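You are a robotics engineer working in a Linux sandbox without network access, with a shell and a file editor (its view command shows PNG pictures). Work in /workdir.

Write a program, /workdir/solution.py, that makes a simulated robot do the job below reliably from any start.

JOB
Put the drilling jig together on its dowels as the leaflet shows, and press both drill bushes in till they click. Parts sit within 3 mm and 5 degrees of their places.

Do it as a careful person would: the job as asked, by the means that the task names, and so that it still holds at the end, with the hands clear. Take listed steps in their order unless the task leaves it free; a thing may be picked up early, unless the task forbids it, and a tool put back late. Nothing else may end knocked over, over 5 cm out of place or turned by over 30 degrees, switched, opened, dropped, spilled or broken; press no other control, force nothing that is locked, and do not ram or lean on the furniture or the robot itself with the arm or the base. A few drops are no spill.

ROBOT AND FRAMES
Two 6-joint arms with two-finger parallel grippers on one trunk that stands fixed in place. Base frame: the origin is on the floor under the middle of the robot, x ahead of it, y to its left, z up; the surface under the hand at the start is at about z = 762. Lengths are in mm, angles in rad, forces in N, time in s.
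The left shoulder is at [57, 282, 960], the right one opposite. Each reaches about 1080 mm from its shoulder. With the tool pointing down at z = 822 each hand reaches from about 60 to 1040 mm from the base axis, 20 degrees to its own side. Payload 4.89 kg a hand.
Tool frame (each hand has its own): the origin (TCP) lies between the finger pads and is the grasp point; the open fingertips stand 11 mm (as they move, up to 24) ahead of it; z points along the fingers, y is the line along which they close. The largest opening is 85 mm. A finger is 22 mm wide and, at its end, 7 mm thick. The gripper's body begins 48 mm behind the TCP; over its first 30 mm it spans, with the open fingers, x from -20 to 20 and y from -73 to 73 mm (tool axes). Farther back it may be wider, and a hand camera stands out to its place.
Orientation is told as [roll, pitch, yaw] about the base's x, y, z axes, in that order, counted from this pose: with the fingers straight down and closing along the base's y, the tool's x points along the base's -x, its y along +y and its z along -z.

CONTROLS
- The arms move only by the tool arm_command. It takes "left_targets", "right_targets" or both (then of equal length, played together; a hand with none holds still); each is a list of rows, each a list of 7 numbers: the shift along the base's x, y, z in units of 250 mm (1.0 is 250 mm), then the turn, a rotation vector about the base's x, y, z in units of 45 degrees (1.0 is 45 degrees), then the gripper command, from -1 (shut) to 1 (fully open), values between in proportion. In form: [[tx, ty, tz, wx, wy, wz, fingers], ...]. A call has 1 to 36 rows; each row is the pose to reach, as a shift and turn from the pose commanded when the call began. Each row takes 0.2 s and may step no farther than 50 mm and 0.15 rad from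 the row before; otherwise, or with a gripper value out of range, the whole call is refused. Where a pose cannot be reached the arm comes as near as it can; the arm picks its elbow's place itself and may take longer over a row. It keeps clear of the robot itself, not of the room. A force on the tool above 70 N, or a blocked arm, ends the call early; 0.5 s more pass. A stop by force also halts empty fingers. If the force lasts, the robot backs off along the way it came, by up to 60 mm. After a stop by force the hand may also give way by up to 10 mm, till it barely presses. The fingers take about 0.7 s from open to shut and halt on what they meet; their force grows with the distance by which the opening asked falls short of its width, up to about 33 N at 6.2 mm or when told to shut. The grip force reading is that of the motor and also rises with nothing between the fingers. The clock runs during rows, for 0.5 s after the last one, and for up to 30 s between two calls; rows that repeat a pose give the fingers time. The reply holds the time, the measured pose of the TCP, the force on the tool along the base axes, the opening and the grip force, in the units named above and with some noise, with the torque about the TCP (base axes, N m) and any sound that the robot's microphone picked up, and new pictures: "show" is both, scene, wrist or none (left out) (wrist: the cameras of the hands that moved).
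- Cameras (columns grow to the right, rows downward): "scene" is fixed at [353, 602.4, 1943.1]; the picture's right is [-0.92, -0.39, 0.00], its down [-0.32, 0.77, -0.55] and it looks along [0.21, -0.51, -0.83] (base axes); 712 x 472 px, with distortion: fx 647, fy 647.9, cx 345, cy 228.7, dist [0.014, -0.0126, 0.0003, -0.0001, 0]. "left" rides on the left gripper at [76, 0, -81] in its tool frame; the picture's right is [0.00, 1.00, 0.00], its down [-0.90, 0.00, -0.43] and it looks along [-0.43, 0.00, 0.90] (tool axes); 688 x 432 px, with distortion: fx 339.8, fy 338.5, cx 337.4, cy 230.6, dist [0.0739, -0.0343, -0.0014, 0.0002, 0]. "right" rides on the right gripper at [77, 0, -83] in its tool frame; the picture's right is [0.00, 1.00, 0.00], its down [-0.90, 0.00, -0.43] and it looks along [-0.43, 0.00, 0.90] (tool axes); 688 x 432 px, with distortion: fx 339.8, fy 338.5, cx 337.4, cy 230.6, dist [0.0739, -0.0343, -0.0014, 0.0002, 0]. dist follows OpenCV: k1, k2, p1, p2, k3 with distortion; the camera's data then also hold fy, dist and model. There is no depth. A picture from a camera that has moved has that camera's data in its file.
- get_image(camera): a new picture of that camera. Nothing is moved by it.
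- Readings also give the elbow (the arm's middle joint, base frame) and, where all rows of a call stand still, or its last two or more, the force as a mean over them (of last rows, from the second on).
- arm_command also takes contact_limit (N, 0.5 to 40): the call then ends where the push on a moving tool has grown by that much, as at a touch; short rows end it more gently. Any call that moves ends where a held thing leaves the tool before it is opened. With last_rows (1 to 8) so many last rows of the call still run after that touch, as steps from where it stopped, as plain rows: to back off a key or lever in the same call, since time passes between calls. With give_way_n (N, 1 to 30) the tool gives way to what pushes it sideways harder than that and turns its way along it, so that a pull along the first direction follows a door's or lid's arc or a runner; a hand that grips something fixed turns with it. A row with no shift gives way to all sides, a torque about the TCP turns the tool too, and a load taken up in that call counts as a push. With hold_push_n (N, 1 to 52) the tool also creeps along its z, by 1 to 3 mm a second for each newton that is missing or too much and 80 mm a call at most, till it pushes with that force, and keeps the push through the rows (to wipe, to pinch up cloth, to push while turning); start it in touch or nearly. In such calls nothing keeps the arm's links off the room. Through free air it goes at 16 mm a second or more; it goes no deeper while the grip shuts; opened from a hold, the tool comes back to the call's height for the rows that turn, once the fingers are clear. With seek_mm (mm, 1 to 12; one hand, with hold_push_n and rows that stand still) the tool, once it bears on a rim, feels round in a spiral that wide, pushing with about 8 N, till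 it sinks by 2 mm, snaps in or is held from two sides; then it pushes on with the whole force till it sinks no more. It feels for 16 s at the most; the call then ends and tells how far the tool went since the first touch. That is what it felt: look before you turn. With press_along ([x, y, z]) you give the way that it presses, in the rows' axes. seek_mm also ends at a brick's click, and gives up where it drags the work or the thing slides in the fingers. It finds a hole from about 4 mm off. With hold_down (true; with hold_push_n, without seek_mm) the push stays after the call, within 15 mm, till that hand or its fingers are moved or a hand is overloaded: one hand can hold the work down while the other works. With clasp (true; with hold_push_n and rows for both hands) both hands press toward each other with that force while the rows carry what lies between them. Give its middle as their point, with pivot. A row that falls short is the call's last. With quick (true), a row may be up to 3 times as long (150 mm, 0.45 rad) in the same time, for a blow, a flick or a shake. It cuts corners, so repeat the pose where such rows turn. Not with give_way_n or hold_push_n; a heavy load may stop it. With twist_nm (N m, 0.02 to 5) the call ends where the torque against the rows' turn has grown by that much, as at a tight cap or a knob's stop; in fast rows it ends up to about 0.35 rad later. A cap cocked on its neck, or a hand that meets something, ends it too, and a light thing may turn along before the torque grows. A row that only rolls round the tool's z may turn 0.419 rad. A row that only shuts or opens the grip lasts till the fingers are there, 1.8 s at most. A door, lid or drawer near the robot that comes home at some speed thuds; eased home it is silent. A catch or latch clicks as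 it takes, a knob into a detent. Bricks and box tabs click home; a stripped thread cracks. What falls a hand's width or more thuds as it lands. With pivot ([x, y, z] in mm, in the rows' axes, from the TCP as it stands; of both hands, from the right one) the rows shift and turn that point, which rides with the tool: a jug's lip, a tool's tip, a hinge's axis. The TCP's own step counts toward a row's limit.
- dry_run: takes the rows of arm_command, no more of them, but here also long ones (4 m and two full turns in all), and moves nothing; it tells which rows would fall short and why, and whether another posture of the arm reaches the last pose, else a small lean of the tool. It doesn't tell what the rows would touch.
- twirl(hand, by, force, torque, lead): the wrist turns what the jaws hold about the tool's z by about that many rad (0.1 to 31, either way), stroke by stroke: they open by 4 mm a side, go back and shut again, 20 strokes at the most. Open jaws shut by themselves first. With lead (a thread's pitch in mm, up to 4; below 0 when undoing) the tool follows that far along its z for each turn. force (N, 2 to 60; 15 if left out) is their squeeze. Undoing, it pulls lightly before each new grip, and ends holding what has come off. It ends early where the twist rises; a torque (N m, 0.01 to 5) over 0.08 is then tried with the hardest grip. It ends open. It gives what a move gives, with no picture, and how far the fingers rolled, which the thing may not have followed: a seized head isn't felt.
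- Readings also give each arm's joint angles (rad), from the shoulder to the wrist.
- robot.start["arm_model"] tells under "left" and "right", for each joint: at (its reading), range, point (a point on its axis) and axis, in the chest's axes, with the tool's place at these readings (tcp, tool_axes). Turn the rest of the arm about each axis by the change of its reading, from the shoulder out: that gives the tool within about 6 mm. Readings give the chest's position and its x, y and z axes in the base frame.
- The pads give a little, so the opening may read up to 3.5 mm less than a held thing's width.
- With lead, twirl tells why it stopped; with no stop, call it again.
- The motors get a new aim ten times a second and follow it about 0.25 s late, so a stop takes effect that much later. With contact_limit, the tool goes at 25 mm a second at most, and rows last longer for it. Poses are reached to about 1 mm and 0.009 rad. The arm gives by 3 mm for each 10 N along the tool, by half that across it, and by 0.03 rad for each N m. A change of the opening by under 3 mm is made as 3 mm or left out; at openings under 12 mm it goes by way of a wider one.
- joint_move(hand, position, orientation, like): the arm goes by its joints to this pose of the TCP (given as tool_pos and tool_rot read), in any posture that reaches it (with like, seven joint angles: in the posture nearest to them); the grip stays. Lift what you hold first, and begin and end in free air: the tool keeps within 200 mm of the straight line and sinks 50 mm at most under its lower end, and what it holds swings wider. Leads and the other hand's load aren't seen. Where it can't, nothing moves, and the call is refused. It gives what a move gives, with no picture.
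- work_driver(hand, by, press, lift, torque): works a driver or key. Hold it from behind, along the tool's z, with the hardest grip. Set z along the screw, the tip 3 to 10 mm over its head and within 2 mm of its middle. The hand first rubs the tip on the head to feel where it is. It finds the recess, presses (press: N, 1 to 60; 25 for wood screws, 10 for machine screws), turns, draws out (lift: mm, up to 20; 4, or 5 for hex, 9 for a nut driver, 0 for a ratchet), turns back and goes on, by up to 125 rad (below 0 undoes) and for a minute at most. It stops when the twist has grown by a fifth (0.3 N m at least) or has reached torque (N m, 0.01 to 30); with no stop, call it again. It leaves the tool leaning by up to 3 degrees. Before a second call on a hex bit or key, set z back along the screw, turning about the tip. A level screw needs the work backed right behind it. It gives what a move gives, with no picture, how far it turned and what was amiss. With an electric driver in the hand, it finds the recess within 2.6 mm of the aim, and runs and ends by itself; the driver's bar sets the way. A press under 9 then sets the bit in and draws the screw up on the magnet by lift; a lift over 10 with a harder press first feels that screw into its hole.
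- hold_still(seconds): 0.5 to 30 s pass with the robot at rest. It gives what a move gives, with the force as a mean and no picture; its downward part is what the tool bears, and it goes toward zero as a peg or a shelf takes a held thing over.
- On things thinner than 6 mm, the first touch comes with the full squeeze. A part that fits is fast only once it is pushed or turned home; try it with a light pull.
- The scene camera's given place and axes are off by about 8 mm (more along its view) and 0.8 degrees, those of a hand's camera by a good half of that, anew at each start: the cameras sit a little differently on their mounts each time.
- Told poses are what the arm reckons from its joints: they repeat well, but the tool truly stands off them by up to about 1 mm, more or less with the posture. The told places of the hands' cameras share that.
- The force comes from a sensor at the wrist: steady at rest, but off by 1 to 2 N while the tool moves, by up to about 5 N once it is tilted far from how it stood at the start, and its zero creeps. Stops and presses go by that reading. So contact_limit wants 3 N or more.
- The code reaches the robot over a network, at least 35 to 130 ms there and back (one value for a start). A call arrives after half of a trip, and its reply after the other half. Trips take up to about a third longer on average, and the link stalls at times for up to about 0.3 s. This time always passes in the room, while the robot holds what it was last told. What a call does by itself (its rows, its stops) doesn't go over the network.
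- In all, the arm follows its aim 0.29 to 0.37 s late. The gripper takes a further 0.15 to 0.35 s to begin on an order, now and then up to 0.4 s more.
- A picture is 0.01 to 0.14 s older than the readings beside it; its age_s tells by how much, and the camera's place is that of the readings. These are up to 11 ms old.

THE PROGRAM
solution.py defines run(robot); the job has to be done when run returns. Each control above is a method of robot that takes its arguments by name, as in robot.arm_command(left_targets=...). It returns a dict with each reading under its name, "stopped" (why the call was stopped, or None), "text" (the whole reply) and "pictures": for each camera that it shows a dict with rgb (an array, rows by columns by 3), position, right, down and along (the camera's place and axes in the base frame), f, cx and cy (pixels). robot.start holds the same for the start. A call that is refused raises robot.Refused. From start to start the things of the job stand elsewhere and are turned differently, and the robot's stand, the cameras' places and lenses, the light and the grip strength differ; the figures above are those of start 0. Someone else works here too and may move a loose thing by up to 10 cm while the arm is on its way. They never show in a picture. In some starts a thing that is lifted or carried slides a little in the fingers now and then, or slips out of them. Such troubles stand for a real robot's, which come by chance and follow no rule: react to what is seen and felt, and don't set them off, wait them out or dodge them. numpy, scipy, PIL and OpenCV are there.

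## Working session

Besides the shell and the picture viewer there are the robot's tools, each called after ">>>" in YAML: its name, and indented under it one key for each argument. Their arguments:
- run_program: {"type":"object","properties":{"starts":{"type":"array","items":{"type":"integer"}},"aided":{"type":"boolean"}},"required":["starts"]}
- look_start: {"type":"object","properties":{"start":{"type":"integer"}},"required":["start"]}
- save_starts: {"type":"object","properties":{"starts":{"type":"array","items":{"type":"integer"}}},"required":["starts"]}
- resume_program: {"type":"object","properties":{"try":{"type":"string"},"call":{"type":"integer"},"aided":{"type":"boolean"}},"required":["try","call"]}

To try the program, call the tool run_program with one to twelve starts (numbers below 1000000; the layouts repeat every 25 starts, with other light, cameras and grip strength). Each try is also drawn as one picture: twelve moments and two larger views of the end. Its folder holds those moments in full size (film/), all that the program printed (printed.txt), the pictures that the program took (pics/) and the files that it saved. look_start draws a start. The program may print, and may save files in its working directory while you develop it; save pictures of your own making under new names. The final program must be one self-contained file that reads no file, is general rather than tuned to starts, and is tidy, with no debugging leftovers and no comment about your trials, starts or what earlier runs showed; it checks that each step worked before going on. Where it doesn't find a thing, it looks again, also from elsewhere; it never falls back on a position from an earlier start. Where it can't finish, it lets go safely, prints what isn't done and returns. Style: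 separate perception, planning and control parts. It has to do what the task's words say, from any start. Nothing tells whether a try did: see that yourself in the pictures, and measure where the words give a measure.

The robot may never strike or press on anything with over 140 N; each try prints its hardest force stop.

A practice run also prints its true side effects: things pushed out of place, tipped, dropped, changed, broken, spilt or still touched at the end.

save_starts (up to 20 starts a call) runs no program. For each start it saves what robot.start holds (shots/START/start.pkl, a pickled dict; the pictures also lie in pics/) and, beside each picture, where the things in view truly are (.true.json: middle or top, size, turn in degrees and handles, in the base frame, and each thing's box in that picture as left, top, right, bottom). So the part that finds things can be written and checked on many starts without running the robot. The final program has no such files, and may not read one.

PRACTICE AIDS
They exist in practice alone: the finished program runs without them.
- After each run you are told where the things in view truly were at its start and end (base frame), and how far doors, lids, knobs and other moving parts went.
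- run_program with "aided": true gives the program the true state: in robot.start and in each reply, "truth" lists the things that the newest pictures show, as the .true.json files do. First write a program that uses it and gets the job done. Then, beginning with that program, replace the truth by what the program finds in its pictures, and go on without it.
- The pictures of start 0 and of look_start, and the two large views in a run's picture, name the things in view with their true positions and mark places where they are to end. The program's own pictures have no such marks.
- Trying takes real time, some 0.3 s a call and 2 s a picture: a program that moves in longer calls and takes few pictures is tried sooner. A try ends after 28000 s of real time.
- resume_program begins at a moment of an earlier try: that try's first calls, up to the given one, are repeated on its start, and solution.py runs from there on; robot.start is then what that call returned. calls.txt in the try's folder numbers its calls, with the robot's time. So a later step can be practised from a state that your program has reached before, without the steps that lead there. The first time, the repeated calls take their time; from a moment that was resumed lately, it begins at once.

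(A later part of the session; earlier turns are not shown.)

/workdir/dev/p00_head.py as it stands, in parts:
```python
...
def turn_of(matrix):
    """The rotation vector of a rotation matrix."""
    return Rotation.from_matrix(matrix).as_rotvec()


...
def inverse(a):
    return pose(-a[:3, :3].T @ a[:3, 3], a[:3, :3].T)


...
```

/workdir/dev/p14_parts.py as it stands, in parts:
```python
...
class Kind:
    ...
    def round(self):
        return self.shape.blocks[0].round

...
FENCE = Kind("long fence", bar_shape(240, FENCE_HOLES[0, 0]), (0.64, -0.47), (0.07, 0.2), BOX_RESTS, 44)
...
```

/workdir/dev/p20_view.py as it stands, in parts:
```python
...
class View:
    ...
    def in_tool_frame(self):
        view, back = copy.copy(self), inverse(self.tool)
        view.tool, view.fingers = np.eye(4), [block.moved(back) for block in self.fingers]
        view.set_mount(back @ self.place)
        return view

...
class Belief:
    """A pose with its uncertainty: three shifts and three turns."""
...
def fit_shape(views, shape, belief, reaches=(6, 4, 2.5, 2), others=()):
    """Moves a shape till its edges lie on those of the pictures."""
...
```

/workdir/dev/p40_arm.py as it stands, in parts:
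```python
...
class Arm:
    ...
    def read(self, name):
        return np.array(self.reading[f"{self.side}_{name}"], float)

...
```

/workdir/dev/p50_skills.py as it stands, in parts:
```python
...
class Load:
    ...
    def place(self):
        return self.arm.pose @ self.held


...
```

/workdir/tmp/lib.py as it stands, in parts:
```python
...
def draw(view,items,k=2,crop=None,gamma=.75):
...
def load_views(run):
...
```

```bash
cd /workdir && cut -c1-160 runs/018_start28/log.txt
```

```text
  take long fence right lean 1 skew 0 w 26 cost 0.4 sup 0.87 merit 0.86 [ 0.8  1.3 -0.5  0.1  0.0 -0.1] at [ 125.0 -187.0   -9.0] TRUE[-1.9 -0.9 -0.3] T0
   gap 26.0 F [ 0.6  0.3 -0.3] off [ 0.4 -0.0 -0.1  0.1 -0.0  0.1]
   held sup 0.67 n 106 [ 0.1  0.1  0.3 -0.2] TRUE[-0.1 -1.3  0.2] T0  home True lean 0
   jig sup 0.86 n 237 [0.1 0.1 0.0 0.0 0.0 0.2]
TRY 0 0 0
      thread 0 [3.4 0.1] [-0.2 -0.1  2.2  0.0 -0.2  0.7] [0.1 0.1 3.5]
      thread 1 [3.5 0.1] [ 0.4 -0.3  2.2 -0.5 -0.3  0.3] [0.3 0.2 3.6]
      thread 2 [ 3.8 -0.1] [ 0.3 -0.3  2.2 -0.6 -0.3  0.1] [0.1 0.6 3.7]
      thread 3 [ 4.4 -0.3] [-0.7 -0.8  2.3 -1.6 -0.8  0.2] [0.4 1.0 4.1]
      thread 4 [ 4.0 -0.2] [-1.4 -0.2  2.0 -2.3 -0.2 -0.1] [-0.0  0.5  3.8]
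      thread 5 [ 4.3 -0.4] [-0.9 -0.3  1.9 -3.3 -0.4  0.0] [-0.1  0.6  3.9]
      thread 6 [ 3.6 -0.0] [ 1.4  0.4  2.1 -3.7  0.3  0.2] [0.6 0.3 3.6]
      thread 7 [ 3.9 -0.1] [ 0.4 -0.3  2.0 -4.3 -0.4  0.1] [1.3 0.6 3.8]
      thread 8 [ 3.8 -0.0] [-0.4 -1.0  2.0 -5.1 -1.1  0.1] [2.0 0.9 3.8]
      thread 9 [ 4.0 -0.1] [-2.1 -1.3  2.1 -5.3 -1.4  0.4] [2.2 1.0 3.9]
      thread 10 [4.0 0.4] [-1.4  0.0  1.8 -5.4 -0.1  0.4] [1.7 0.3 4.4]
      thread 11 [3.3 0.6] [ 0.8  0.1  1.8 -5.3 -0.1  0.4] [1.6 0.2 3.9]
      thread 12 [ 4.0 -0.0] [ 1.2 -0.5  1.8 -5.0 -0.7  0.4] [0.8 0.6 4.0]
      thread 13 [ 4.4 -0.1] [ 0.9 -1.3  1.9 -5.3 -1.5  0.5] [1.3 1.2 4.3]
      thread 14 [ 4.2 -0.4] [-2.3 -1.1  1.8 -5.2 -1.2 -0.1] [1.7 1.1 3.8]
      thread 15 [3.7 0.1] [-2.5 -0.4  1.9 -5.4 -0.5  0.0] [1.7 0.6 3.8]
      thread 16 [3.7 0.7] [-0.4  0.9  1.7 -5.4  0.8  0.5] [1.3 0.0 4.4]
      thread 17 [3.5 0.1] [ 2.0  0.9  1.9 -5.7  0.7  0.5] [1.1 0.4 3.6]
      thread 18 [3.8 0.2] [ 1.7 -0.6  1.7 -5.6 -0.8  0.4] [1.1 0.5 4.0]
      thread 19 [3.3 0.4] [-1.2 -1.4  1.9 -5.5 -1.5  0.4] [1.4 0.4 3.7]
      thread 20 [3.5 0.4] [-3.3 -1.1  2.0 -5.6 -1.2  0.3] [1.6 0.4 3.9]
      thread 21 [3.3 0.4] [-1.8  1.2  1.6 -5.8  1.1  0.2] [0.9 0.1 3.7]
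      thread 22 [ 3.0 -0.8] [ 1.8  1.9  1.4 -5.5  1.7  0.5] [0.7 0.8 2.2]
      thread 23 [ 4.2 -0.3] [ 3.0  0.8  1.6 -5.5  0.6  0.5] [0.5 0.9 3.9]
      thread 24 [ 4.4 -0.5] [ 0.6 -1.2  1.7 -5.6 -1.3  0.2] [0.9 1.2 3.9]
      thread 25 [ 2.4 -0.2] [-2.4 -1.8  1.9 -5.6 -1.8  0.6] [1.4 0.6 2.2]
   held sup 0.66 n 106 [-0.2 -0.0  0.0  0.5] TRUE[ 0.4 -1.6  0.1] T1  home True lean 0
   jig sup 0.88 n 239 [-0.1 -0.0  0.0  0.0  0.0  0.1]
TRY 1.5 0 0
      thread 0 [-0.4  4.1] [ 0.1 -0.4  1.3  0.2 -0.5  3.0] [0.7 0.2 3.7]
      thread 1 [-0.7  4.3] [ 0.1 -0.4  1.3  0.2 -0.5  3.0] [ 0.6 -0.1  3.6]
      thread 2 [-0.3  4.0] [ 0.1 -0.4  1.3  0.2 -0.5  3.0] [0.6 0.3 3.8]
      thread 3 [-0.4  4.0] [ 0.1 -0.4  1.3  0.2 -0.5  3.0] [0.6 0.2 3.6]
      thread 4 [-0.6  4.2] [ 0.0  0.8  1.1 -1.3  0.7  2.8] [ 0.3 -0.1  3.6]
      thread 5 [-0.9  4.3] [-0.2  1.8  1.0 -0.1  1.8  2.5] [ 0.5 -0.3  3.4]
      thread 6 [-0.7  3.8] [-0.6  1.5  0.7  1.1  1.5  2.8] [0.2 0.2 3.1]
      thread 7 [-0.6  4.0] [-0.1  0.8  0.6  1.5  0.8  2.7] [-0.1  0.2  3.4]
      thread 8 [-0.5  3.8] [-0.4  0.6  0.8 -0.1  0.6  2.7] [0.1 0.3 3.4]
      thread 9 [-0.4  3.3] [-0.4  0.1  0.6 -1.4  0.1  2.7] [0.2 0.5 2.9]
      thread 10 [-0.3  3.4] [ 0.2  1.0  0.6 -1.0  0.9  2.3] [0.3 0.6 3.1]
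      thread 11 [-1.0  4.4] [0.3 1.6 0.5 0.6 1.5 2.2] [ 0.0 -0.2  3.4]
      thread 12 [-0.6  3.8] [0.0 1.3 0.2 1.7 1.3 2.4] [-0.5  0.1  3.2]
      thread 13 [-0.4  3.2] [-0.5  0.3  0.4  1.2  0.2  2.3] [-0.0  0.6  2.8]
      thread 14 [-0.6  3.5] [-0.2 -0.3  0.4 -1.2 -0.3  2.5] [0.5 0.5 2.9]
      thread 15 [-0.5  4.1] [-0.0  0.9  0.5 -2.3  0.8  2.2] [0.7 0.3 3.6]
      thread 16 [-1.1  4.1] [0.2 2.1 0.1 0.4 2.1 2.0] [-0.1 -0.4  3.0]
      thread 17 [-0.7  3.6] [1.0 2.0 0.1 2.3 2.0 2.2] [-0.2  0.1  2.9]
      thread 18 [-0.5  4.1] [ 0.9  0.4 -0.1  2.6  0.4  2.0] [0.4 0.1 3.6]
      thread 19 [-0.9  4.0] [ 0.6 -0.6 -0.1 -0.8 -0.6  1.8] [0.7 0.0 3.1]
      thread 20 [-1.5  4.4] [ 0.7  0.1  0.0 -2.9  0.0  2.1] [ 0.5 -0.4  2.9]
      thread 21 [-1.2  3.5] [ 0.4  1.8 -0.4 -1.9  1.8  1.7] [ 0.7 -0.3  2.3]
      thread 22 [-0.9  2.6] [0.8 2.7 0.4 1.3 2.7 1.7] [ 0.2 -0.5  1.7]
      thread 23 [-0.5  3.5] [1.2 0.9 0.1 3.0 0.9 1.6] [-0.1  0.3  3.0]
      thread 24 [-1.0  4.3] [ 0.7 -0.5  0.4  1.0 -0.5  1.9] [ 0.3 -0.1  3.3]
      thread 25 [-0.8  4.2] [ 1.3 -1.2 -0.0 -2.2 -1.3  1.7] [0.5 0.1 3.4]
   held sup 0.68 n 104 [ 0.3 -0.0  0.1 -0.7] TRUE[-0.4 -1.5 -0.0] T1  home True lean 0
   jig sup 0.89 n 239 [ 0.0  0.0  0.0  0.0 -0.0  0.0]
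TRY 0 0 1.2
      thread 0 [0.2 4.4] [-0.0  0.4  1.1  0.7  0.4  2.5] [ 0.0 -0.4  4.6]
      thread 1 [-0.1  4.3] [-0.0  0.4  1.1  0.7  0.4  2.5] [ 0.1 -0.6  4.2]
      thread 2 [-0.0  4.3] [-0.0  0.4  1.1  0.7  0.4  2.5] [ 0.1 -0.5  4.2]
      thread 3 [-0.2  4.4] [-0.4  0.1  0.8 -0.9  0.1  2.5] [ 0.3 -0.5  4.2]
      thread 4 [-0.2  4.7] [-0.3  0.3  0.8 -0.8  0.3  2.5] [ 0.4 -0.7  4.5]
      thread 5 [-0.0  4.3] [0.6 0.9 0.9 0.0 0.9 2.6] [ 0.5 -0.4  4.2]
      thread 6 [0.1 4.0] [0.7 1.6 1.1 1.6 1.6 2.2] [ 0.7 -0.4  4.1]
      thread 7 [0.3 4.0] [0.5 0.3 1.2 1.7 0.4 2.3] [ 0.6 -0.3  4.3]
      thread 8 [-0.7  4.9] [ 0.6 -0.3  0.5  0.4 -0.3  2.2] [ 0.5 -0.5  4.2]
      thread 9 [-0.4  5.1] [ 0.4 -0.2  0.6 -0.9 -0.2  2.0] [ 0.3 -0.7  4.7]
      thread 10 [-0.7  5.2] [-0.1  0.8  0.6 -1.4  0.8  2.0] [ 0.4 -1.0  4.5]
      thread 11 [-0.3  4.2] [-0.3  1.3  0.7  1.0  1.3  2.0] [ 1.0 -0.6  3.9]
      thread 12 [-0.1  4.1] [-0.4  0.6  0.8  2.4  0.7  1.8] [ 0.7 -0.3  4.0]
      thread 13 [-0.9  3.5] [-0.0 -0.3  0.5  1.4 -0.3  1.9] [ 0.1 -0.6  2.6]
      thread 14 [-0.2  4.0] [ 0.3 -0.6  0.4 -0.7 -0.6  2.0] [ 0.7 -0.1  3.8]
      thread 15 [0.0 4.5] [ 0.4  0.4  0.7 -2.0  0.3  2.0] [ 0.9 -0.2  4.5]
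      thread 16 [-0.9  4.0] [ 0.3  1.9  0.5 -0.7  1.9  2.1] [ 0.1 -0.9  3.1]
      thread 17 [-0.3  4.1] [0.2 1.3 0.9 2.2 1.4 1.9] [ 0.4 -0.5  3.8]
      thread 18 [-0.4  4.6] [-0.0  0.2  0.7  2.0  0.3  1.7] [ 0.7 -0.9  4.1]
      thread 19 [-0.7  4.3] [-0.1 -0.7  0.3 -0.6 -0.7  1.9] [ 0.3 -0.7  3.6]
      thread 20 [-0.4  4.5] [ 0.2 -0.2  0.6 -2.6 -0.3  2.0] [ 0.7 -0.6  4.1]
      thread 21 [-0.7  4.3] [ 0.1  1.4  1.0 -1.2  1.4  2.3] [ 0.3 -1.0  3.6]
      thread 22 [-0.8  4.5] [0.6 2.7 0.7 2.0 2.8 1.7] [ 0.2 -1.3  3.6]
      thread 23 [-0.5  3.3] [1.0 1.6 0.5 3.5 1.7 1.8] [ 0.1 -0.9  2.8]
      thread 24 [-0.3  3.9] [ 1.4 -0.4  0.1  1.5 -0.4  1.5] [ 0.5 -0.5  3.6]
      thread 25 [-0.1  3.9] [ 2.0 -0.7  0.7 -2.2 -0.9  1.7] [ 0.2 -0.2  3.8]
   held sup 0.66 n 104 [ 0.1 -0.0 -0.1 -0.6] TRUE[ 0.2 -1.8  0.8] T1  home True lean 0
   jig sup 0.86 n 237 [-0.1  0.2  0.0 -0.0 -0.0 -0.0]
TRY 0 -1.3 0
      thread 0 [2.2 2.7] [ 0.0  0.3  2.3 -0.1  0.3  2.8] [-0.2 -0.2  4.9]
      thread 1 [1.8 2.6] [1.0 0.8 2.5 0.9 0.8 3.0] [-0.5 -0.4  4.4]
      thread 2 [1.5 2.7] [ 1.2 -0.4  2.6  1.1 -0.4  2.7] [-0.5  0.1  4.2]
      thread 3 [1.2 2.9] [-0.0 -0.8  2.7 -0.3 -0.8  2.8] [-0.3  0.1  4.1]
      thread 4 [1.8 2.6] [ 0.4  0.2  2.6 -1.3  0.2  3.1] [-0.5 -0.0  4.4]
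      thread 5 [2.3 1.8] [0.4 1.8 2.0 0.1 1.8 2.5] [-0.1  0.4  4.1]
      thread 6 [2.1 2.3] [2.0 1.6 2.2 1.7 1.6 2.7] [-0.6  0.1  4.4]
      thread 7 [2.5 2.3] [ 2.4 -0.7  2.6  2.1 -0.7  3.1] [-0.3  0.2  4.8]
      thread 8 [2.1 2.6] [ 0.0 -1.3  2.5 -0.3 -1.3  3.0] [-0.3  0.1  4.7]
      thread 9 [1.9 2.6] [-1.1  0.2  2.1 -1.4  0.2  2.6] [ 0.4 -0.2  4.5]
      thread 10 [1.6 2.6] [-0.5  1.6  2.2 -0.8  1.6  2.7] [ 0.2 -0.4  4.2]
      thread 11 [2.1 2.3] [1.8 2.8 2.2 1.5 2.8 2.7] [-0.4 -0.3  4.4]
      thread 12 [2.8 2.6] [2.9 0.2 2.2 2.6 0.2 2.7] [-0.6  0.3  5.4]
      thread 13 [2.7 1.7] [ 1.4 -1.5  2.3  1.1 -1.5  2.8] [-0.3  0.8  4.4]
      thread 14 [2.8 1.6] [-0.7 -1.3  2.7 -1.0 -1.3  3.2] [0.3 0.9 4.4]
      thread 15 [2.8 1.9] [-1.7  1.2  2.3 -2.0  1.2  2.8] [0.2 0.7 4.7]
      thread 16 [2.4 1.2] [0.2 2.2 2.3 0.3 2.2 2.8] [-0.1  0.6  3.6]
      thread 17 [2.0 3.4] [2.3 2.2 2.4 0.6 2.2 2.5] [-0.9  0.2  5.4]
      thread 18 [2.4 2.4] [ 2.6 -0.6  2.3  2.4 -0.6  2.8] [-0.3  0.3  4.8]
      thread 19 [1.8 2.2] [ 0.4 -1.7  2.4  0.2 -1.7  2.9] [-0.1  0.5  4.0]
      thread 20 [1.9 3.0] [-2.2 -0.2  2.4 -2.4 -0.2  2.9] [ 0.5 -0.1  4.9]
      thread 21 [1.4 2.8] [-0.7  2.8  2.3 -0.9  2.8  2.8] [ 0.4 -0.6  4.2]
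      thread 22 [2.5 3.4] [1.5 2.8 2.1 1.2 2.8 2.6] [-0.7 -0.4  5.9]
      thread 23 [2.7 3.4] [ 3.2 -0.0  2.3  3.0 -0.0  2.8] [-1.0 -0.0  6.1]
      thread 24 [2.2 2.2] [ 2.0 -2.9  2.7  1.7 -2.9  3.2] [-0.2  0.6  4.4]
      thread 25 [2.2 2.3] [-2.0 -1.8  2.4 -2.2 -1.8  2.9] [0.6 0.2 4.5]
   held sup 0.67 n 104 [-0.0 -0.0 -0.1 -0.1] TRUE[ 0.1 -1.1  0.1] T0  home True lean 1
   jig sup 0.88 n 242 [ 0.2 -0.3  0.0  0.0 -0.0  0.0]
TRY 0 3 0
      thread 0 [-0.2  0.3] [ 0.3 -0.0  0.2  0.1 -0.0  0.1] [ 0.3 -0.2  0.1]
   down h 16.2 [0.5 3.1] F [-0.5 -0.2 -1.6]  TRUE[-0.5 -0.2 16.0] T0

   held sup 0.66 n 104 [-0.0  0.0  0.0 -0.1] TRUE[-0.5 -0.7  0.7] T0  home True lean 1
   jig sup 0.88 n 241 [-0.1 -0.0  0.0  0.0 -0.0 -0.0]
TRY 3 0 0
      thread 0 [1.8 3.0] [0.5 0.5 2.5 0.2 0.5 3.1] [ 0.3 -0.1  4.8]
      thread 1 [1.9 3.1] [1.1 0.4 2.5 0.8 0.4 3.1] [ 0.1 -0.1  5.0]
      thread 2 [1.9 3.1] [ 1.0 -0.7  2.6  0.7 -0.7  3.2] [ 0.2 -0.1  5.0]
      thread 3 [1.6 2.5] [-0.5 -0.6  2.5 -0.8 -0.6  3.1] [0.4 0.1 4.1]
      thread 4 [1.5 2.8] [-0.8  0.8  2.5 -1.1  0.7  3.1] [ 0.3 -0.2  4.3]
      thread 5 [1.5 3.3] [ 0.1  1.8  2.3 -0.2  1.8  2.9] [ 0.4 -0.6  4.8]
      thread 6 [1.9 2.8] [1.7 1.8 2.4 1.4 1.8 3.0] [ 0.2 -0.2  4.7]
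      thread 7 [2.1 2.8] [ 2.0 -0.4  2.5  1.7 -0.4  3.1] [0.2 0.2 4.9]
      thread 8 [2.3 2.2] [ 0.3 -1.0  2.5  0.0 -1.0  3.1] [0.2 0.7 4.6]
      thread 9 [1.8 2.2] [-1.4  0.1  2.5 -1.7  0.1  2.8] [0.3 0.4 4.0]
      thread 10 [1.8 2.7] [-0.9  1.3  2.6 -1.2  1.3  2.9] [-0.4 -0.2  4.5]
      thread 11 [1.9 3.3] [1.1 2.0 2.7 0.8 2.0 3.3] [-0.5 -0.6  5.2]
      thread 12 [2.4 3.1] [2.4 0.5 2.5 2.1 0.5 3.1] [-0.9  0.1  5.5]
      thread 13 [3.0 2.3] [ 1.1 -1.7  2.5  0.8 -1.7  3.1] [-0.7  1.1  5.3]
      thread 14 [1.7 2.8] [-1.2 -1.3  2.5 -1.5 -1.3  2.8] [ 0.0 -0.1  4.5]
      thread 15 [1.8 2.5] [-2.1  1.1  2.4 -2.4  1.1  2.7] [ 0.3 -0.1  4.3]
      thread 16 [2.4 3.3] [ 0.2  2.6  2.5 -0.1  2.6  2.8] [-0.5 -0.4  5.7]
      thread 17 [2.8 2.9] [2.2 1.3 2.5 1.9 1.3 3.1] [-0.6  0.3  5.7]
      thread 18 [2.1 3.5] [ 2.0 -0.9  2.4  1.7 -0.9  3.0] [-0.6 -0.0  5.6]
      thread 19 [1.9 2.6] [-0.4 -2.2  2.7 -0.7 -2.2  3.0] [0.1 0.4 4.5]
      thread 20 [2.0 2.5] [-2.4  0.0  2.3 -2.7  0.0  2.6] [0.6 0.2 4.5]
      thread 21 [2.2 3.0] [-1.1  2.2  2.5 -1.4  2.2  2.8] [ 0.2 -0.3  5.2]
      thread 22 [2.1 3.6] [2.1 2.6 2.6 1.8 2.6 2.9] [-0.2 -0.6  5.7]
      thread 23 [2.8 2.7] [ 3.1 -0.2  2.6  2.9 -0.2  3.2] [-1.0  0.7  5.5]
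      thread 24 [3.1 3.0] [ 0.9 -2.8  2.6  0.6 -2.8  2.9] [-0.4  1.1  6.1]
      thread 25 [1.8 3.0] [-2.3 -2.1  2.4 -2.6 -2.1  2.7] [-0.5 -0.0  4.8]
   held sup 0.66 n 104 [ 0.1 -0.0 -0.1 -0.1] TRUE[ 0.3 -1.4  0.1] T0  home True lean 1
   jig sup 0.86 n 240 [ 0.2  0.0  0.0 -0.0  0.0 -0.0]
TRY -1.5 0 0
      thread 0 [1.7 2.1] [0.9 0.4 2.2 0.3 0.4 2.8] [0.5 0.4 3.8]
      thread 1 [1.6 2.5] [1.6 0.2 1.9 1.0 0.2 2.7] [0.4 0.4 4.1]
      thread 2 [1.5 2.2] [ 1.4 -0.6  2.2  0.8 -0.6  3.0] [0.6 0.6 3.7]
      thread 3 [1.5 2.8] [-0.1 -1.5  2.5 -0.7 -1.5  3.1] [0.6 0.3 4.3]
      thread 4 [1.6 2.9] [-0.8  0.5  2.4 -1.4  0.5  3.0] [0.6 0.0 4.5]
      thread 5 [1.8 2.6] [0.7 1.0 2.2 0.1 1.0 2.8] [0.3 0.0 4.4]
      thread 6 [1.8 2.6] [1.6 0.7 2.3 1.0 0.6 2.9] [0.3 0.3 4.4]
      thread 7 [1.4 3.0] [ 1.9 -0.8  2.0  1.3 -0.8  2.8] [0.3 0.2 4.4]
      thread 8 [1.4 1.9] [ 0.4 -1.5  2.5 -0.2 -1.5  3.1] [0.9 0.8 3.3]
      thread 9 [1.6 2.6] [-0.9 -0.1  2.1 -1.5 -0.1  2.7] [0.8 0.2 4.2]
      thread 10 [1.9 2.5] [ 0.0  1.2  2.4 -0.6  1.2  3.0] [0.7 0.2 4.4]
      thread 11 [1.8 2.4] [1.7 2.0 2.2 1.1 1.9 2.8] [0.6 0.2 4.3]
      thread 12 [2.3 2.4] [2.5 0.2 2.2 1.9 0.1 2.8] [0.2 0.8 4.7]
      thread 13 [1.7 2.6] [ 1.2 -1.9  2.4  0.6 -1.9  3.0] [0.7 0.7 4.3]
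      thread 14 [1.8 2.7] [-1.3 -1.4  2.1 -1.9 -1.4  2.7] [1.5 0.3 4.5]
      thread 15 [1.8 2.7] [-1.8  1.1  2.3 -2.4  1.1  2.9] [1.4 0.0 4.5]
      thread 16 [1.7 1.9] [ 0.4  2.6  2.5 -0.2  2.6  3.1] [1.0 0.2 3.6]
      thread 17 [1.6 2.7] [2.8 1.4 2.1 2.2 1.3 2.7] [0.2 0.1 4.3]
      thread 18 [1.6 2.2] [ 2.2 -0.9  2.2  1.6 -1.0  2.8] [0.4 0.7 3.8]
      thread 19 [2.0 2.4] [-0.1 -1.9  2.2 -0.7 -1.9  2.8] [0.4 0.8 4.4]
      thread 20 [2.0 2.8] [-2.1 -0.6  2.6 -2.7 -0.6  3.2] [0.9 0.2 4.8]
      thread 21 [1.5 2.6] [-1.0  2.2  2.3 -1.6  2.2  2.9] [ 0.5 -0.3  4.1]
      thread 22 [2.5 2.7] [2.4 2.5 2.2 1.8 2.4 2.8] [0.3 0.1 5.2]
      thread 23 [2.1 2.4] [ 3.1 -0.2  2.3  2.5 -0.2  2.9] [-0.2  0.9  4.5]
      thread 24 [2.0 1.9] [ 1.9 -3.0  2.4  1.3 -3.1  3.0] [-0.2  1.3  3.9]
      thread 25 [2.1 2.9] [-2.0 -1.7  2.3 -2.6 -1.7  2.9] [1.2 0.3 5.0]
   held sup 0.68 n 104 [ 0.0  0.0  0.1 -0.1] TRUE[ 0.2 -1.0  0.2] T0  home True lean 1
   jig sup 0.85 n 242 [-0.1 -0.1  0.0  0.0  0.0 -0.0]
TRY -1 -1 -1
      thread 0 [2.7 2.4] [-0.1  0.3  2.1  0.2  0.2  2.7] [-0.4  0.8  5.1]
      thread 1 [2.0 2.7] [1.6 0.2 2.5 1.9 0.2 3.1] [-1.0  0.2  4.7]
      thread 2 [2.3 2.8] [ 0.2 -0.2  2.2  0.5 -0.2  2.8] [-0.5  0.4  5.1]
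      thread 3 [2.4 2.9] [-0.7 -0.7  2.0 -0.4 -0.8  2.6] [-0.4  0.4  5.3]
      thread 4 [2.0 3.0] [-1.0  0.4  2.3 -0.7  0.3  2.9] [-0.3 -0.1  5.0]
      thread 5 [2.3 2.6] [-0.4  1.4  2.3 -0.1  1.4  2.6] [-0.3  0.1  4.9]
      thread 6 [1.8 2.6] [1.3 1.4 2.3 1.6 1.4 2.7] [-0.5  0.2  4.4]
      thread 7 [2.5 2.5] [ 1.5 -0.6  2.1  1.8 -0.6  2.5] [-0.3  0.5  5.0]
      thread 8 [2.7 2.9] [-0.2 -1.6  2.4  0.0 -1.6  2.8] [-0.1  0.7  5.6]
      thread 9 [3.0 2.2] [-1.6  0.0  2.2 -1.4  0.0  2.6] [0.4 0.8 5.2]
      thread 10 [3.0 2.3] [-1.1  1.2  2.4 -0.8  1.2  2.7] [0.4 0.6 5.3]
      thread 11 [2.9 2.2] [1.0 2.0 2.3 1.3 2.0 2.7] [-0.5  0.7  5.1]
      thread 12 [2.6 2.3] [1.9 0.5 2.3 2.2 0.4 2.7] [-0.5  0.7  4.9]
      thread 13 [2.5 2.9] [ 0.7 -1.8  2.5  1.0 -1.8  2.9] [-0.3  0.5  5.4]
      thread 14 [2.0 3.6] [-1.6 -0.9  2.4 -1.3 -0.9  2.8] [ 0.3 -0.2  5.6]
      thread 15 [2.4 3.1] [-2.1  0.8  2.4 -2.0  0.8  2.7] [0.5 0.1 5.5]
      thread 16 [2.0 2.9] [0.5 2.7 2.1 0.6 2.7 2.4] [-0.2 -0.5  4.9]
      thread 17 [2.0 2.6] [2.5 1.5 2.3 2.8 1.5 2.9] [-0.7  0.2  4.6]
      thread 18 [1.8 2.7] [ 1.9 -0.7  2.2  2.2 -0.7  2.8] [-0.9  0.1  4.5]
      thread 19 [2.5 2.9] [-0.6 -1.9  2.4 -0.4 -2.0  3.0] [-0.4  0.7  5.4]
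      thread 20 [2.1 2.8] [-2.6  0.4  2.3 -2.4  0.4  2.9] [0.8 0.2 4.9]
      thread 21 [2.2 3.0] [-1.6  2.6  2.2 -1.3  2.6  2.5] [ 0.2 -0.6  5.2]
      thread 22 [2.4 2.5] [2.1 3.0 2.0 2.4 3.0 2.6] [-0.7 -0.2  4.9]
      thread 23 [3.0 2.4] [ 2.7 -0.0  2.3  3.0 -0.0  2.9] [-0.7  0.7  5.4]
      thread 24 [3.1 2.0] [ 1.3 -2.7  2.4  1.6 -2.7  3.0] [-0.2  1.3  5.1]
      thread 25 [2.7 2.4] [-2.1 -1.6  2.3 -1.8 -1.6  2.9] [0.7 0.7 5.1]
   held sup 0.66 n 104 [ 0.0  0.0 -0.0 -0.0] TRUE[ 0.3 -1.4  0.0] T0  home True lean 1
   jig sup 0.88 n 240 [-0.1 -0.0 -0.0  0.0 -0.0  0.0]
TRY 0 0 -1.5
      thread 0 [1.6 2.5] [0.2 0.2 2.3 1.0 0.2 2.8] [-0.4 -0.1  4.1]
      thread 1 [1.8 2.9] [0.6 0.4 2.3 1.3 0.4 2.8] [-0.1 -0.3  4.7]
      thread 2 [1.6 2.6] [ 0.8 -0.9  2.3  1.5 -0.9  2.8] [-0.2 -0.1  4.2]
      thread 3 [1.1 2.7] [-0.4 -0.4  2.6  0.3 -0.4  3.1] [-0.2 -0.7  3.8]
      thread 4 [1.7 2.6] [ 0.0  0.4  2.3 -0.7  0.4  2.8] [ 0.1 -0.4  4.3]
      thread 5 [1.6 2.7] [0.9 1.8 2.3 0.2 1.8 2.8] [ 0.2 -0.6  4.3]
      thread 6 [2.4 2.6] [1.5 1.0 2.3 0.8 1.0 2.8] [-0.5  0.1  5.0]
      thread 7 [2.1 2.7] [ 2.1 -0.9  2.3  1.4 -0.9  2.8] [0.5 0.0 4.8]
      thread 8 [2.0 2.7] [ 0.5 -1.5  2.4 -0.2 -1.5  2.9] [0.0 0.0 4.7]
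      thread 9 [1.7 2.8] [-1.1 -0.3  2.4 -1.8 -0.3  2.9] [ 0.7 -0.4  4.5]
      thread 10 [1.8 1.9] [-0.3  1.5  2.2 -1.0  1.5  2.7] [-0.1 -0.3  3.7]
      thread 11 [2.1 2.3] [1.9 2.2 2.1 1.2 2.2 2.6] [ 0.0 -0.1  4.4]
      thread 12 [2.5 2.4] [2.8 0.4 2.2 2.1 0.4 2.9] [-0.3  0.3  4.9]
      thread 13 [1.5 2.0] [ 1.0 -1.4  2.5  0.3 -1.4  3.0] [0.2 0.2 3.5]
      thread 14 [1.9 2.3] [-1.1 -1.4  2.6 -1.8 -1.4  3.1] [0.7 0.0 4.2]
      thread 15 [1.7 2.3] [-2.0  0.9  2.3 -2.7  0.9  2.8] [ 0.8 -0.4  4.0]
      thread 16 [1.7 2.1] [0.9 3.0 2.2 0.2 3.0 2.7] [ 0.3 -0.7  3.8]
      thread 17 [2.5 2.5] [2.8 1.7 2.1 2.3 1.7 2.8] [-0.2  0.3  5.0]
      thread 18 [2.8 2.1] [ 2.6 -1.5  2.3  2.1 -1.5  3.0] [0.2 0.7 4.9]
      thread 19 [2.1 2.3] [-0.2 -1.7  2.6 -0.9 -1.7  3.1] [0.7 0.1 4.4]
      thread 20 [2.2 1.9] [-2.7 -0.2  2.4 -3.4 -0.2  2.9] [1.3 0.2 4.1]
      thread 21 [2.1 1.8] [-1.2  2.0  2.3 -1.9  2.0  2.8] [ 0.3 -0.2  3.9]
      thread 22 [2.1 2.6] [2.5 2.6 2.3 1.8 2.6 2.8] [-0.1 -0.4  4.7]
      thread 23 [2.7 2.6] [3.8 0.1 2.1 3.1 0.1 2.7] [-0.9  0.3  5.3]
      thread 24 [2.7 1.5] [ 1.3 -3.1  2.5  0.6 -3.1  3.0] [0.3 1.1 4.2]
      thread 25 [1.3 2.6] [-2.2 -1.7  2.7 -2.9 -1.7  3.2] [ 0.1 -0.5  3.9]
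   held sup 0.65 n 104 [ 0.0 -0.0 -0.0 -0.0] TRUE[ 0.3 -1.6  0.2] T0  home True lean 1
   jig sup 0.89 n 240 [ 0.1  0.1  0.0 -0.0 -0.0  0.0]
TRY -2 1 0.5
      thread 0 [-0.3  3.7] [-0.1  0.1  1.7  0.5  0.1  2.9] [ 0.3 -0.2  3.4]
      thread 1 [-0.1  3.9] [0.5 0.4 1.4 1.1 0.4 2.6] [ 0.4 -0.2  3.8]
      thread 2 [-0.4  4.0] [0.5 0.4 1.4 1.1 0.4 2.6] [ 0.3 -0.4  3.6]
      thread 3 [-0.5  3.8] [ 0.7  0.0  1.5 -0.1  0.0  2.5] [ 0.2 -0.2  3.3]
      thread 4 [-0.7  4.0] [ 1.6  0.3  1.5 -0.4  0.3  2.2] [ 0.3 -0.7  3.3]
      thread 5 [-0.0  3.6] [2.3 0.6 1.4 0.3 0.6 2.1] [ 0.6 -0.2  3.6]
      thread 6 [-0.3  3.5] [3.4 1.4 1.5 1.4 1.4 2.2] [ 0.4 -0.4  3.2]
      thread 7 [-0.3  3.8] [3.9 0.5 1.3 1.9 0.5 2.0] [ 0.5 -0.4  3.5]
      thread 8 [-0.6  4.0] [ 4.7 -0.4  1.4 -0.1 -0.5  2.1] [0.5 0.0 3.4]
      thread 9 [-0.4  3.9] [ 4.5 -0.4  1.2 -1.4 -0.5  2.0] [ 0.7 -0.2  3.5]
      thread 10 [-0.6  3.6] [ 5.0  1.3  1.5 -0.9  1.2  2.3] [-0.1 -0.6  2.9]
      thread 11 [-0.6  4.0] [5.1 1.9 0.5 0.8 1.7 2.1] [-0.1 -0.6  3.4]
      thread 12 [-0.4  4.1] [4.9 0.9 0.2 2.1 0.8 2.2] [ 0.1 -0.4  3.7]
      thread 13 [-0.1  4.1] [ 5.1 -0.1  0.3  1.1 -0.2  1.9] [ 0.1 -0.1  4.0]
      thread 14 [-0.2  4.1] [ 5.7 -0.4  0.2 -0.8 -0.6  1.7] [-0.1 -0.5  3.9]
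      thread 15 [-0.1  3.6] [ 5.9  0.7  0.6 -1.6  0.5  1.9] [0.1 0.0 3.5]
      thread 16 [-1.0  4.3] [6.2 2.4 0.3 0.6 2.2 1.6] [ 0.1 -1.2  3.3]
      thread 17 [-0.4  1.7] [5.8 2.1 0.6 2.2 2.0 1.6] [-0.3 -0.1  1.3]
      thread 18 [-0.3  2.3] [5.5 1.0 0.4 1.9 0.9 1.4] [0.3 0.0 2.0]
      thread 19 [0.1 2.5] [ 5.7 -0.4  1.0 -0.6 -0.6  1.5] [0.2 0.3 2.6]
      thread 20 [-0.7  3.2] [ 5.8  0.0  0.8 -2.6 -0.3  1.5] [-0.5 -0.6  2.5]
      thread 21 [-0.5  3.8] [ 5.6  1.7  0.7 -1.1  1.4  1.5] [-0.7 -0.5  3.3]
      thread 22 [-0.8  4.1] [5.9 2.5 0.6 1.9 2.4 1.6] [-0.8 -1.0  3.3]
      thread 23 [-1.3  3.1] [5.5 1.6 1.3 3.3 1.6 1.5] [-0.5 -1.1  1.8]
      thread 24 [-0.8  2.5] [ 5.8 -0.2  0.1  0.6 -0.3  1.3] [-0.1 -0.5  1.7]
      thread 25 [-0.6  1.9] [ 5.1 -0.6  0.7 -2.7 -0.9  1.5] [ 0.3 -0.2  1.3]
```

```bash
cd /workdir && cat > tmp/t18.py <<'EOF'
exec(open('/workdir/tmp/lib.py').read())
V=[v for v in load_views('018_start28') if v.tag=='held']
ims=[draw(v,[(FENCE.shape,v.items[0][1],(0,255,0))],k=1) for v in (V[0],V[1])]
big=draw(V[1],[(FENCE.shape,V[1].items[0][1],(0,255,0))],k=2)
cv2.imwrite('/workdir/tmp/a.png',np.vstack([np.hstack(ims),big]))
for i in range(0,len(V),2):
    vs=[v.in_tool_frame() for v in V[i:i+2]]; h=inverse(V[i+1].tool)@V[i+1].items[0][1]
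    f=fit_shape(vs,FENCE.shape,Belief(h,(3,1,2,.03,.03,.03)),(8,6,4,2.5,2))
    print(i,round(f.support,2),f.count,h[:3,3].round(1),(f.place[:3,3]-h[:3,3]).round(1),(turn_of(f.place[:3,:3]@h[:3,:3].T)*57.3).round(1))
EOF
python tmp/t18.py
```

```text
0 0.67 106 [-0.4  0.1 11.5] [-0.   0.   0.1] [ 0.1 -0.  -0.1]
2 0.69 110 [-0.5  0.1 11.5] [ 0.  -0.   0.1] [0.  0.2 0.1]
4 0.67 104 [-0.3  0.  11.6] [-0.  -0.  -0.1] [ 0.1 -0.2  0. ]
6 0.67 104 [-0.1  0.  11.6] [-0.1 -0.  -0.2] [ 0.  -0.2  0. ]
8 0.66 104 [-0.2  0.  11.5] [-0.  -0.  -0.1] [ 0.1 -0.1  0. ]
10 0.66 104 [-0.2  0.  11.5] [-0. -0. -0.] [ 0. -0.  0.]
12 0.66 104 [-0.1  0.  11.4] [ 0. -0.  0.] [0.1 0.  0. ]
14 0.68 104 [-0.1  0.  11.4] [ 0. -0.  0.] [0.1 0.1 0. ]
16 0.66 104 [-0.1  0.  11.4] [-0. -0. -0.] [ 0.1 -0.   0. ]
18 0.66 104 [-0.1  0.  11.4] [ 0.  -0.   0.1] [ 0.1  0.1 -0. ]
```

View /workdir/tmp/a.png

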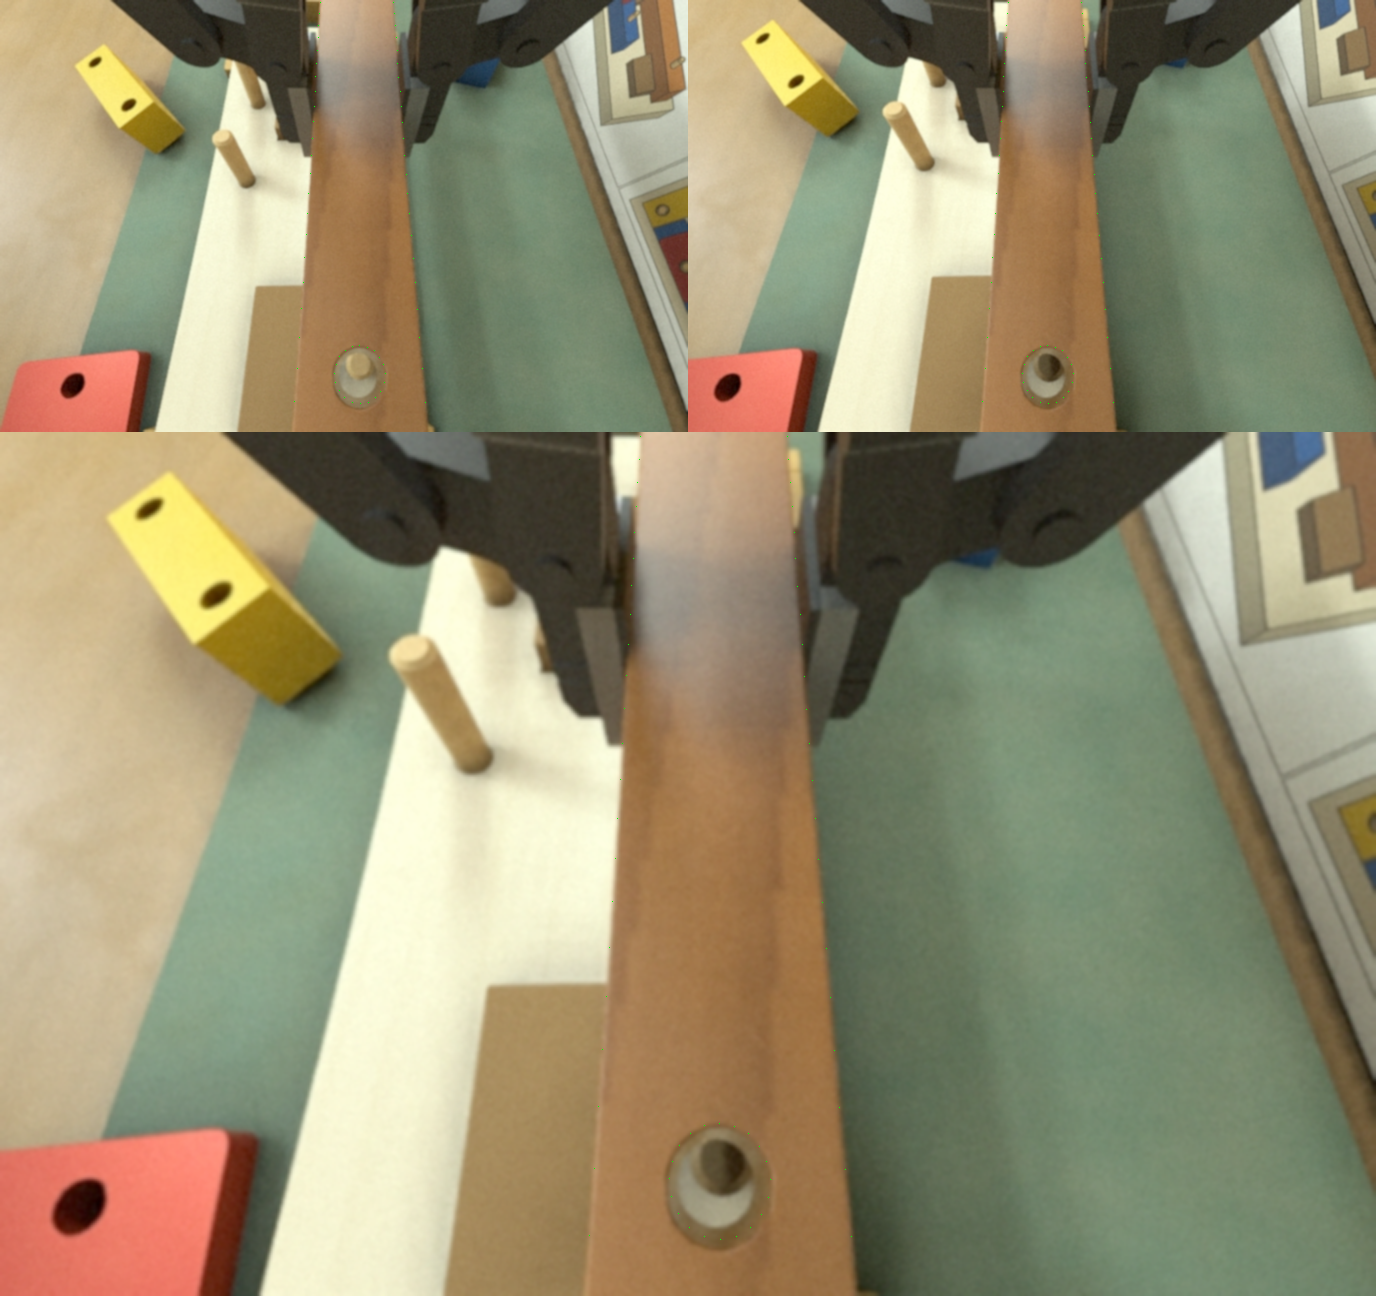

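```bash
cd /workdir && for r in 016_start38 016_start47 016_start48 016_start29 015_start37; do echo "== $r"; awk '/^STEP/{s=$2} s>=8&&s<=11&&/down h [1-4][0-9]/{p=1} p{print s,$0} /press 8/{p=0}' runs/$r/log.txt | sed 's/  */ /g' | cut -c1-150 | head -14; done
```

```text
== 016_start38
9 down h 41.8 [ 0.0 -0.3] F [-0.8 -0.1 0.1] LIM TRUE[ 0.3 -0.1 42.0] T0
9 SEEK h -0.6 [ 0.4 -0.8] F [-4.2 2.6 7.2] went [0.7, -0.5, -0.3] TRUE[ 0.3 -0.1 0.0] T1
9 press 8 h 0.3 [-0.5 -0.1] F [-0.4 -0.5 1.5] LIM TRUE[ 0.5 -0.0 0.0] T0
== 016_start47
9 down h 41.6 [-0.2 -0.4] F [-0.0 -1.2 -0.9] LIM TRUE[ 1.2 0.3 42.0] T1
9 SEEK h -0.0 [-2.4 0.3] F [ 0.2 -0.7 0.3] went [-2.8, 0.3, 0.1] it sank and bears again, or is held from two sides TRUE[-1.8 0.3 0.0] T1
9 press 8 h 0.2 [-0.2 0.1] F [ 0.2 -0.2 0.5] LIM TRUE[-0.5 0.0 0.0] T0
11 down h 12.7 [-0.3 0.2] F [-0.3 -0.6 1.2] LIM TRUE[-0.2 0.3 13.0] T0
11 SEEK h -0.0 [ 0.5 -0.2] F [-0.3 -0.8 -0.5] went [0.6, -0.3, -12.7] it sank and bears again, or is held from two sides TRUE[-0.2 0.3 0.0] T0
11 press 8 h 0.6 [-0.3 -0.0] F [-0.4 -0.7 1.5] LIM TRUE[0.0 0.0 0.0] T0
== 016_start48
9 down h 43.5 [1.0 0.9] F [-0.1 -0.6 1.2] LIM TRUE[-0.4 -0.9 44.0] T1
9 SEEK h 42.7 [ 1.2 -0.9] F [0.8 1.2 6.6] went [0.7, -1.4, -0.2] TRUE[-0.4 -1.9 43.0] T1
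9 aligned [ 0.4 0.2 46.0 0.1 0.1 -0.1] entry [-0.1 -0.1]
9 down h -0.4 [0.9 0.3] F [2.4 2.0 3.2] TRUE[-0.4 -0.9 0.0] T0
9 press 8 h -0.3 [0.5 0.2] F [ 0.2 -0.6 0.7] LIM TRUE[-0.5 -1.0 0.0] T0
== 016_start29
10 down h 41.8 [ 0.5 -0.3] F [ 0.6 -0.1 -0.3] LIM TRUE[ 0.3 -0.1 42.0] T179
10 SEEK h -0.7 [0.0 0.2] F [-6.3 3.2 8.8] went [-0.7, 0.6, -0.4] TRUE[-0.7 0.9 0.0] T180
10 press 8 h 0.1 [ 0.1 -0.2] F [0.7 0.2 1.4] LIM TRUE[0.0 1.0 0.0] T180
== 015_start37
8 down h 35.4 [ 1.1 -0.1] F [-0.5 -0.3 1.5] LIM TRUE[-0.2 -1.9 37.0] T5
8 push [ 0.0 0.0 -35.4] [ 0.4 -0.4 2.0]
8 push [ 0.0 -0.0 -35.1] [ 0.6 -0.0 6.0]
8 push [ -0.1 -0.1 -34.9] [ 0.7 -1.4 10.1]
8 push [ 1.3 -0.1 -26.4] [ 0.2 -0.0 0.2]
8 push [ 0.3 0.1 -23.2] [0.8 0.3 0.0]
8 push [ 0.0 0.2 -20.2] [-0.1 0.4 -0.3]
8 push [ 0.3 0.2 -17.4] [ 0.5 0.4 -0.2]
8 push [ -0.5 -0.1 -14.5] [ 0.4 -0.7 1.0]
8 push [ -0.5 -0.3 -10.8] [ 0.2 -0.1 0.0]
8 push [-0.2 0.2 -8.4] [0.0 0.3 0.7]
8 push [ 0.0 -0.1 -6.6] [0.0 0.8 2.7]
8 push [ 0.0 -0.2 -3.0] [0.6 2.0 3.2]
8 push [-0.1 -0.2 -0.4] [0.4 1.9 3.3]
```

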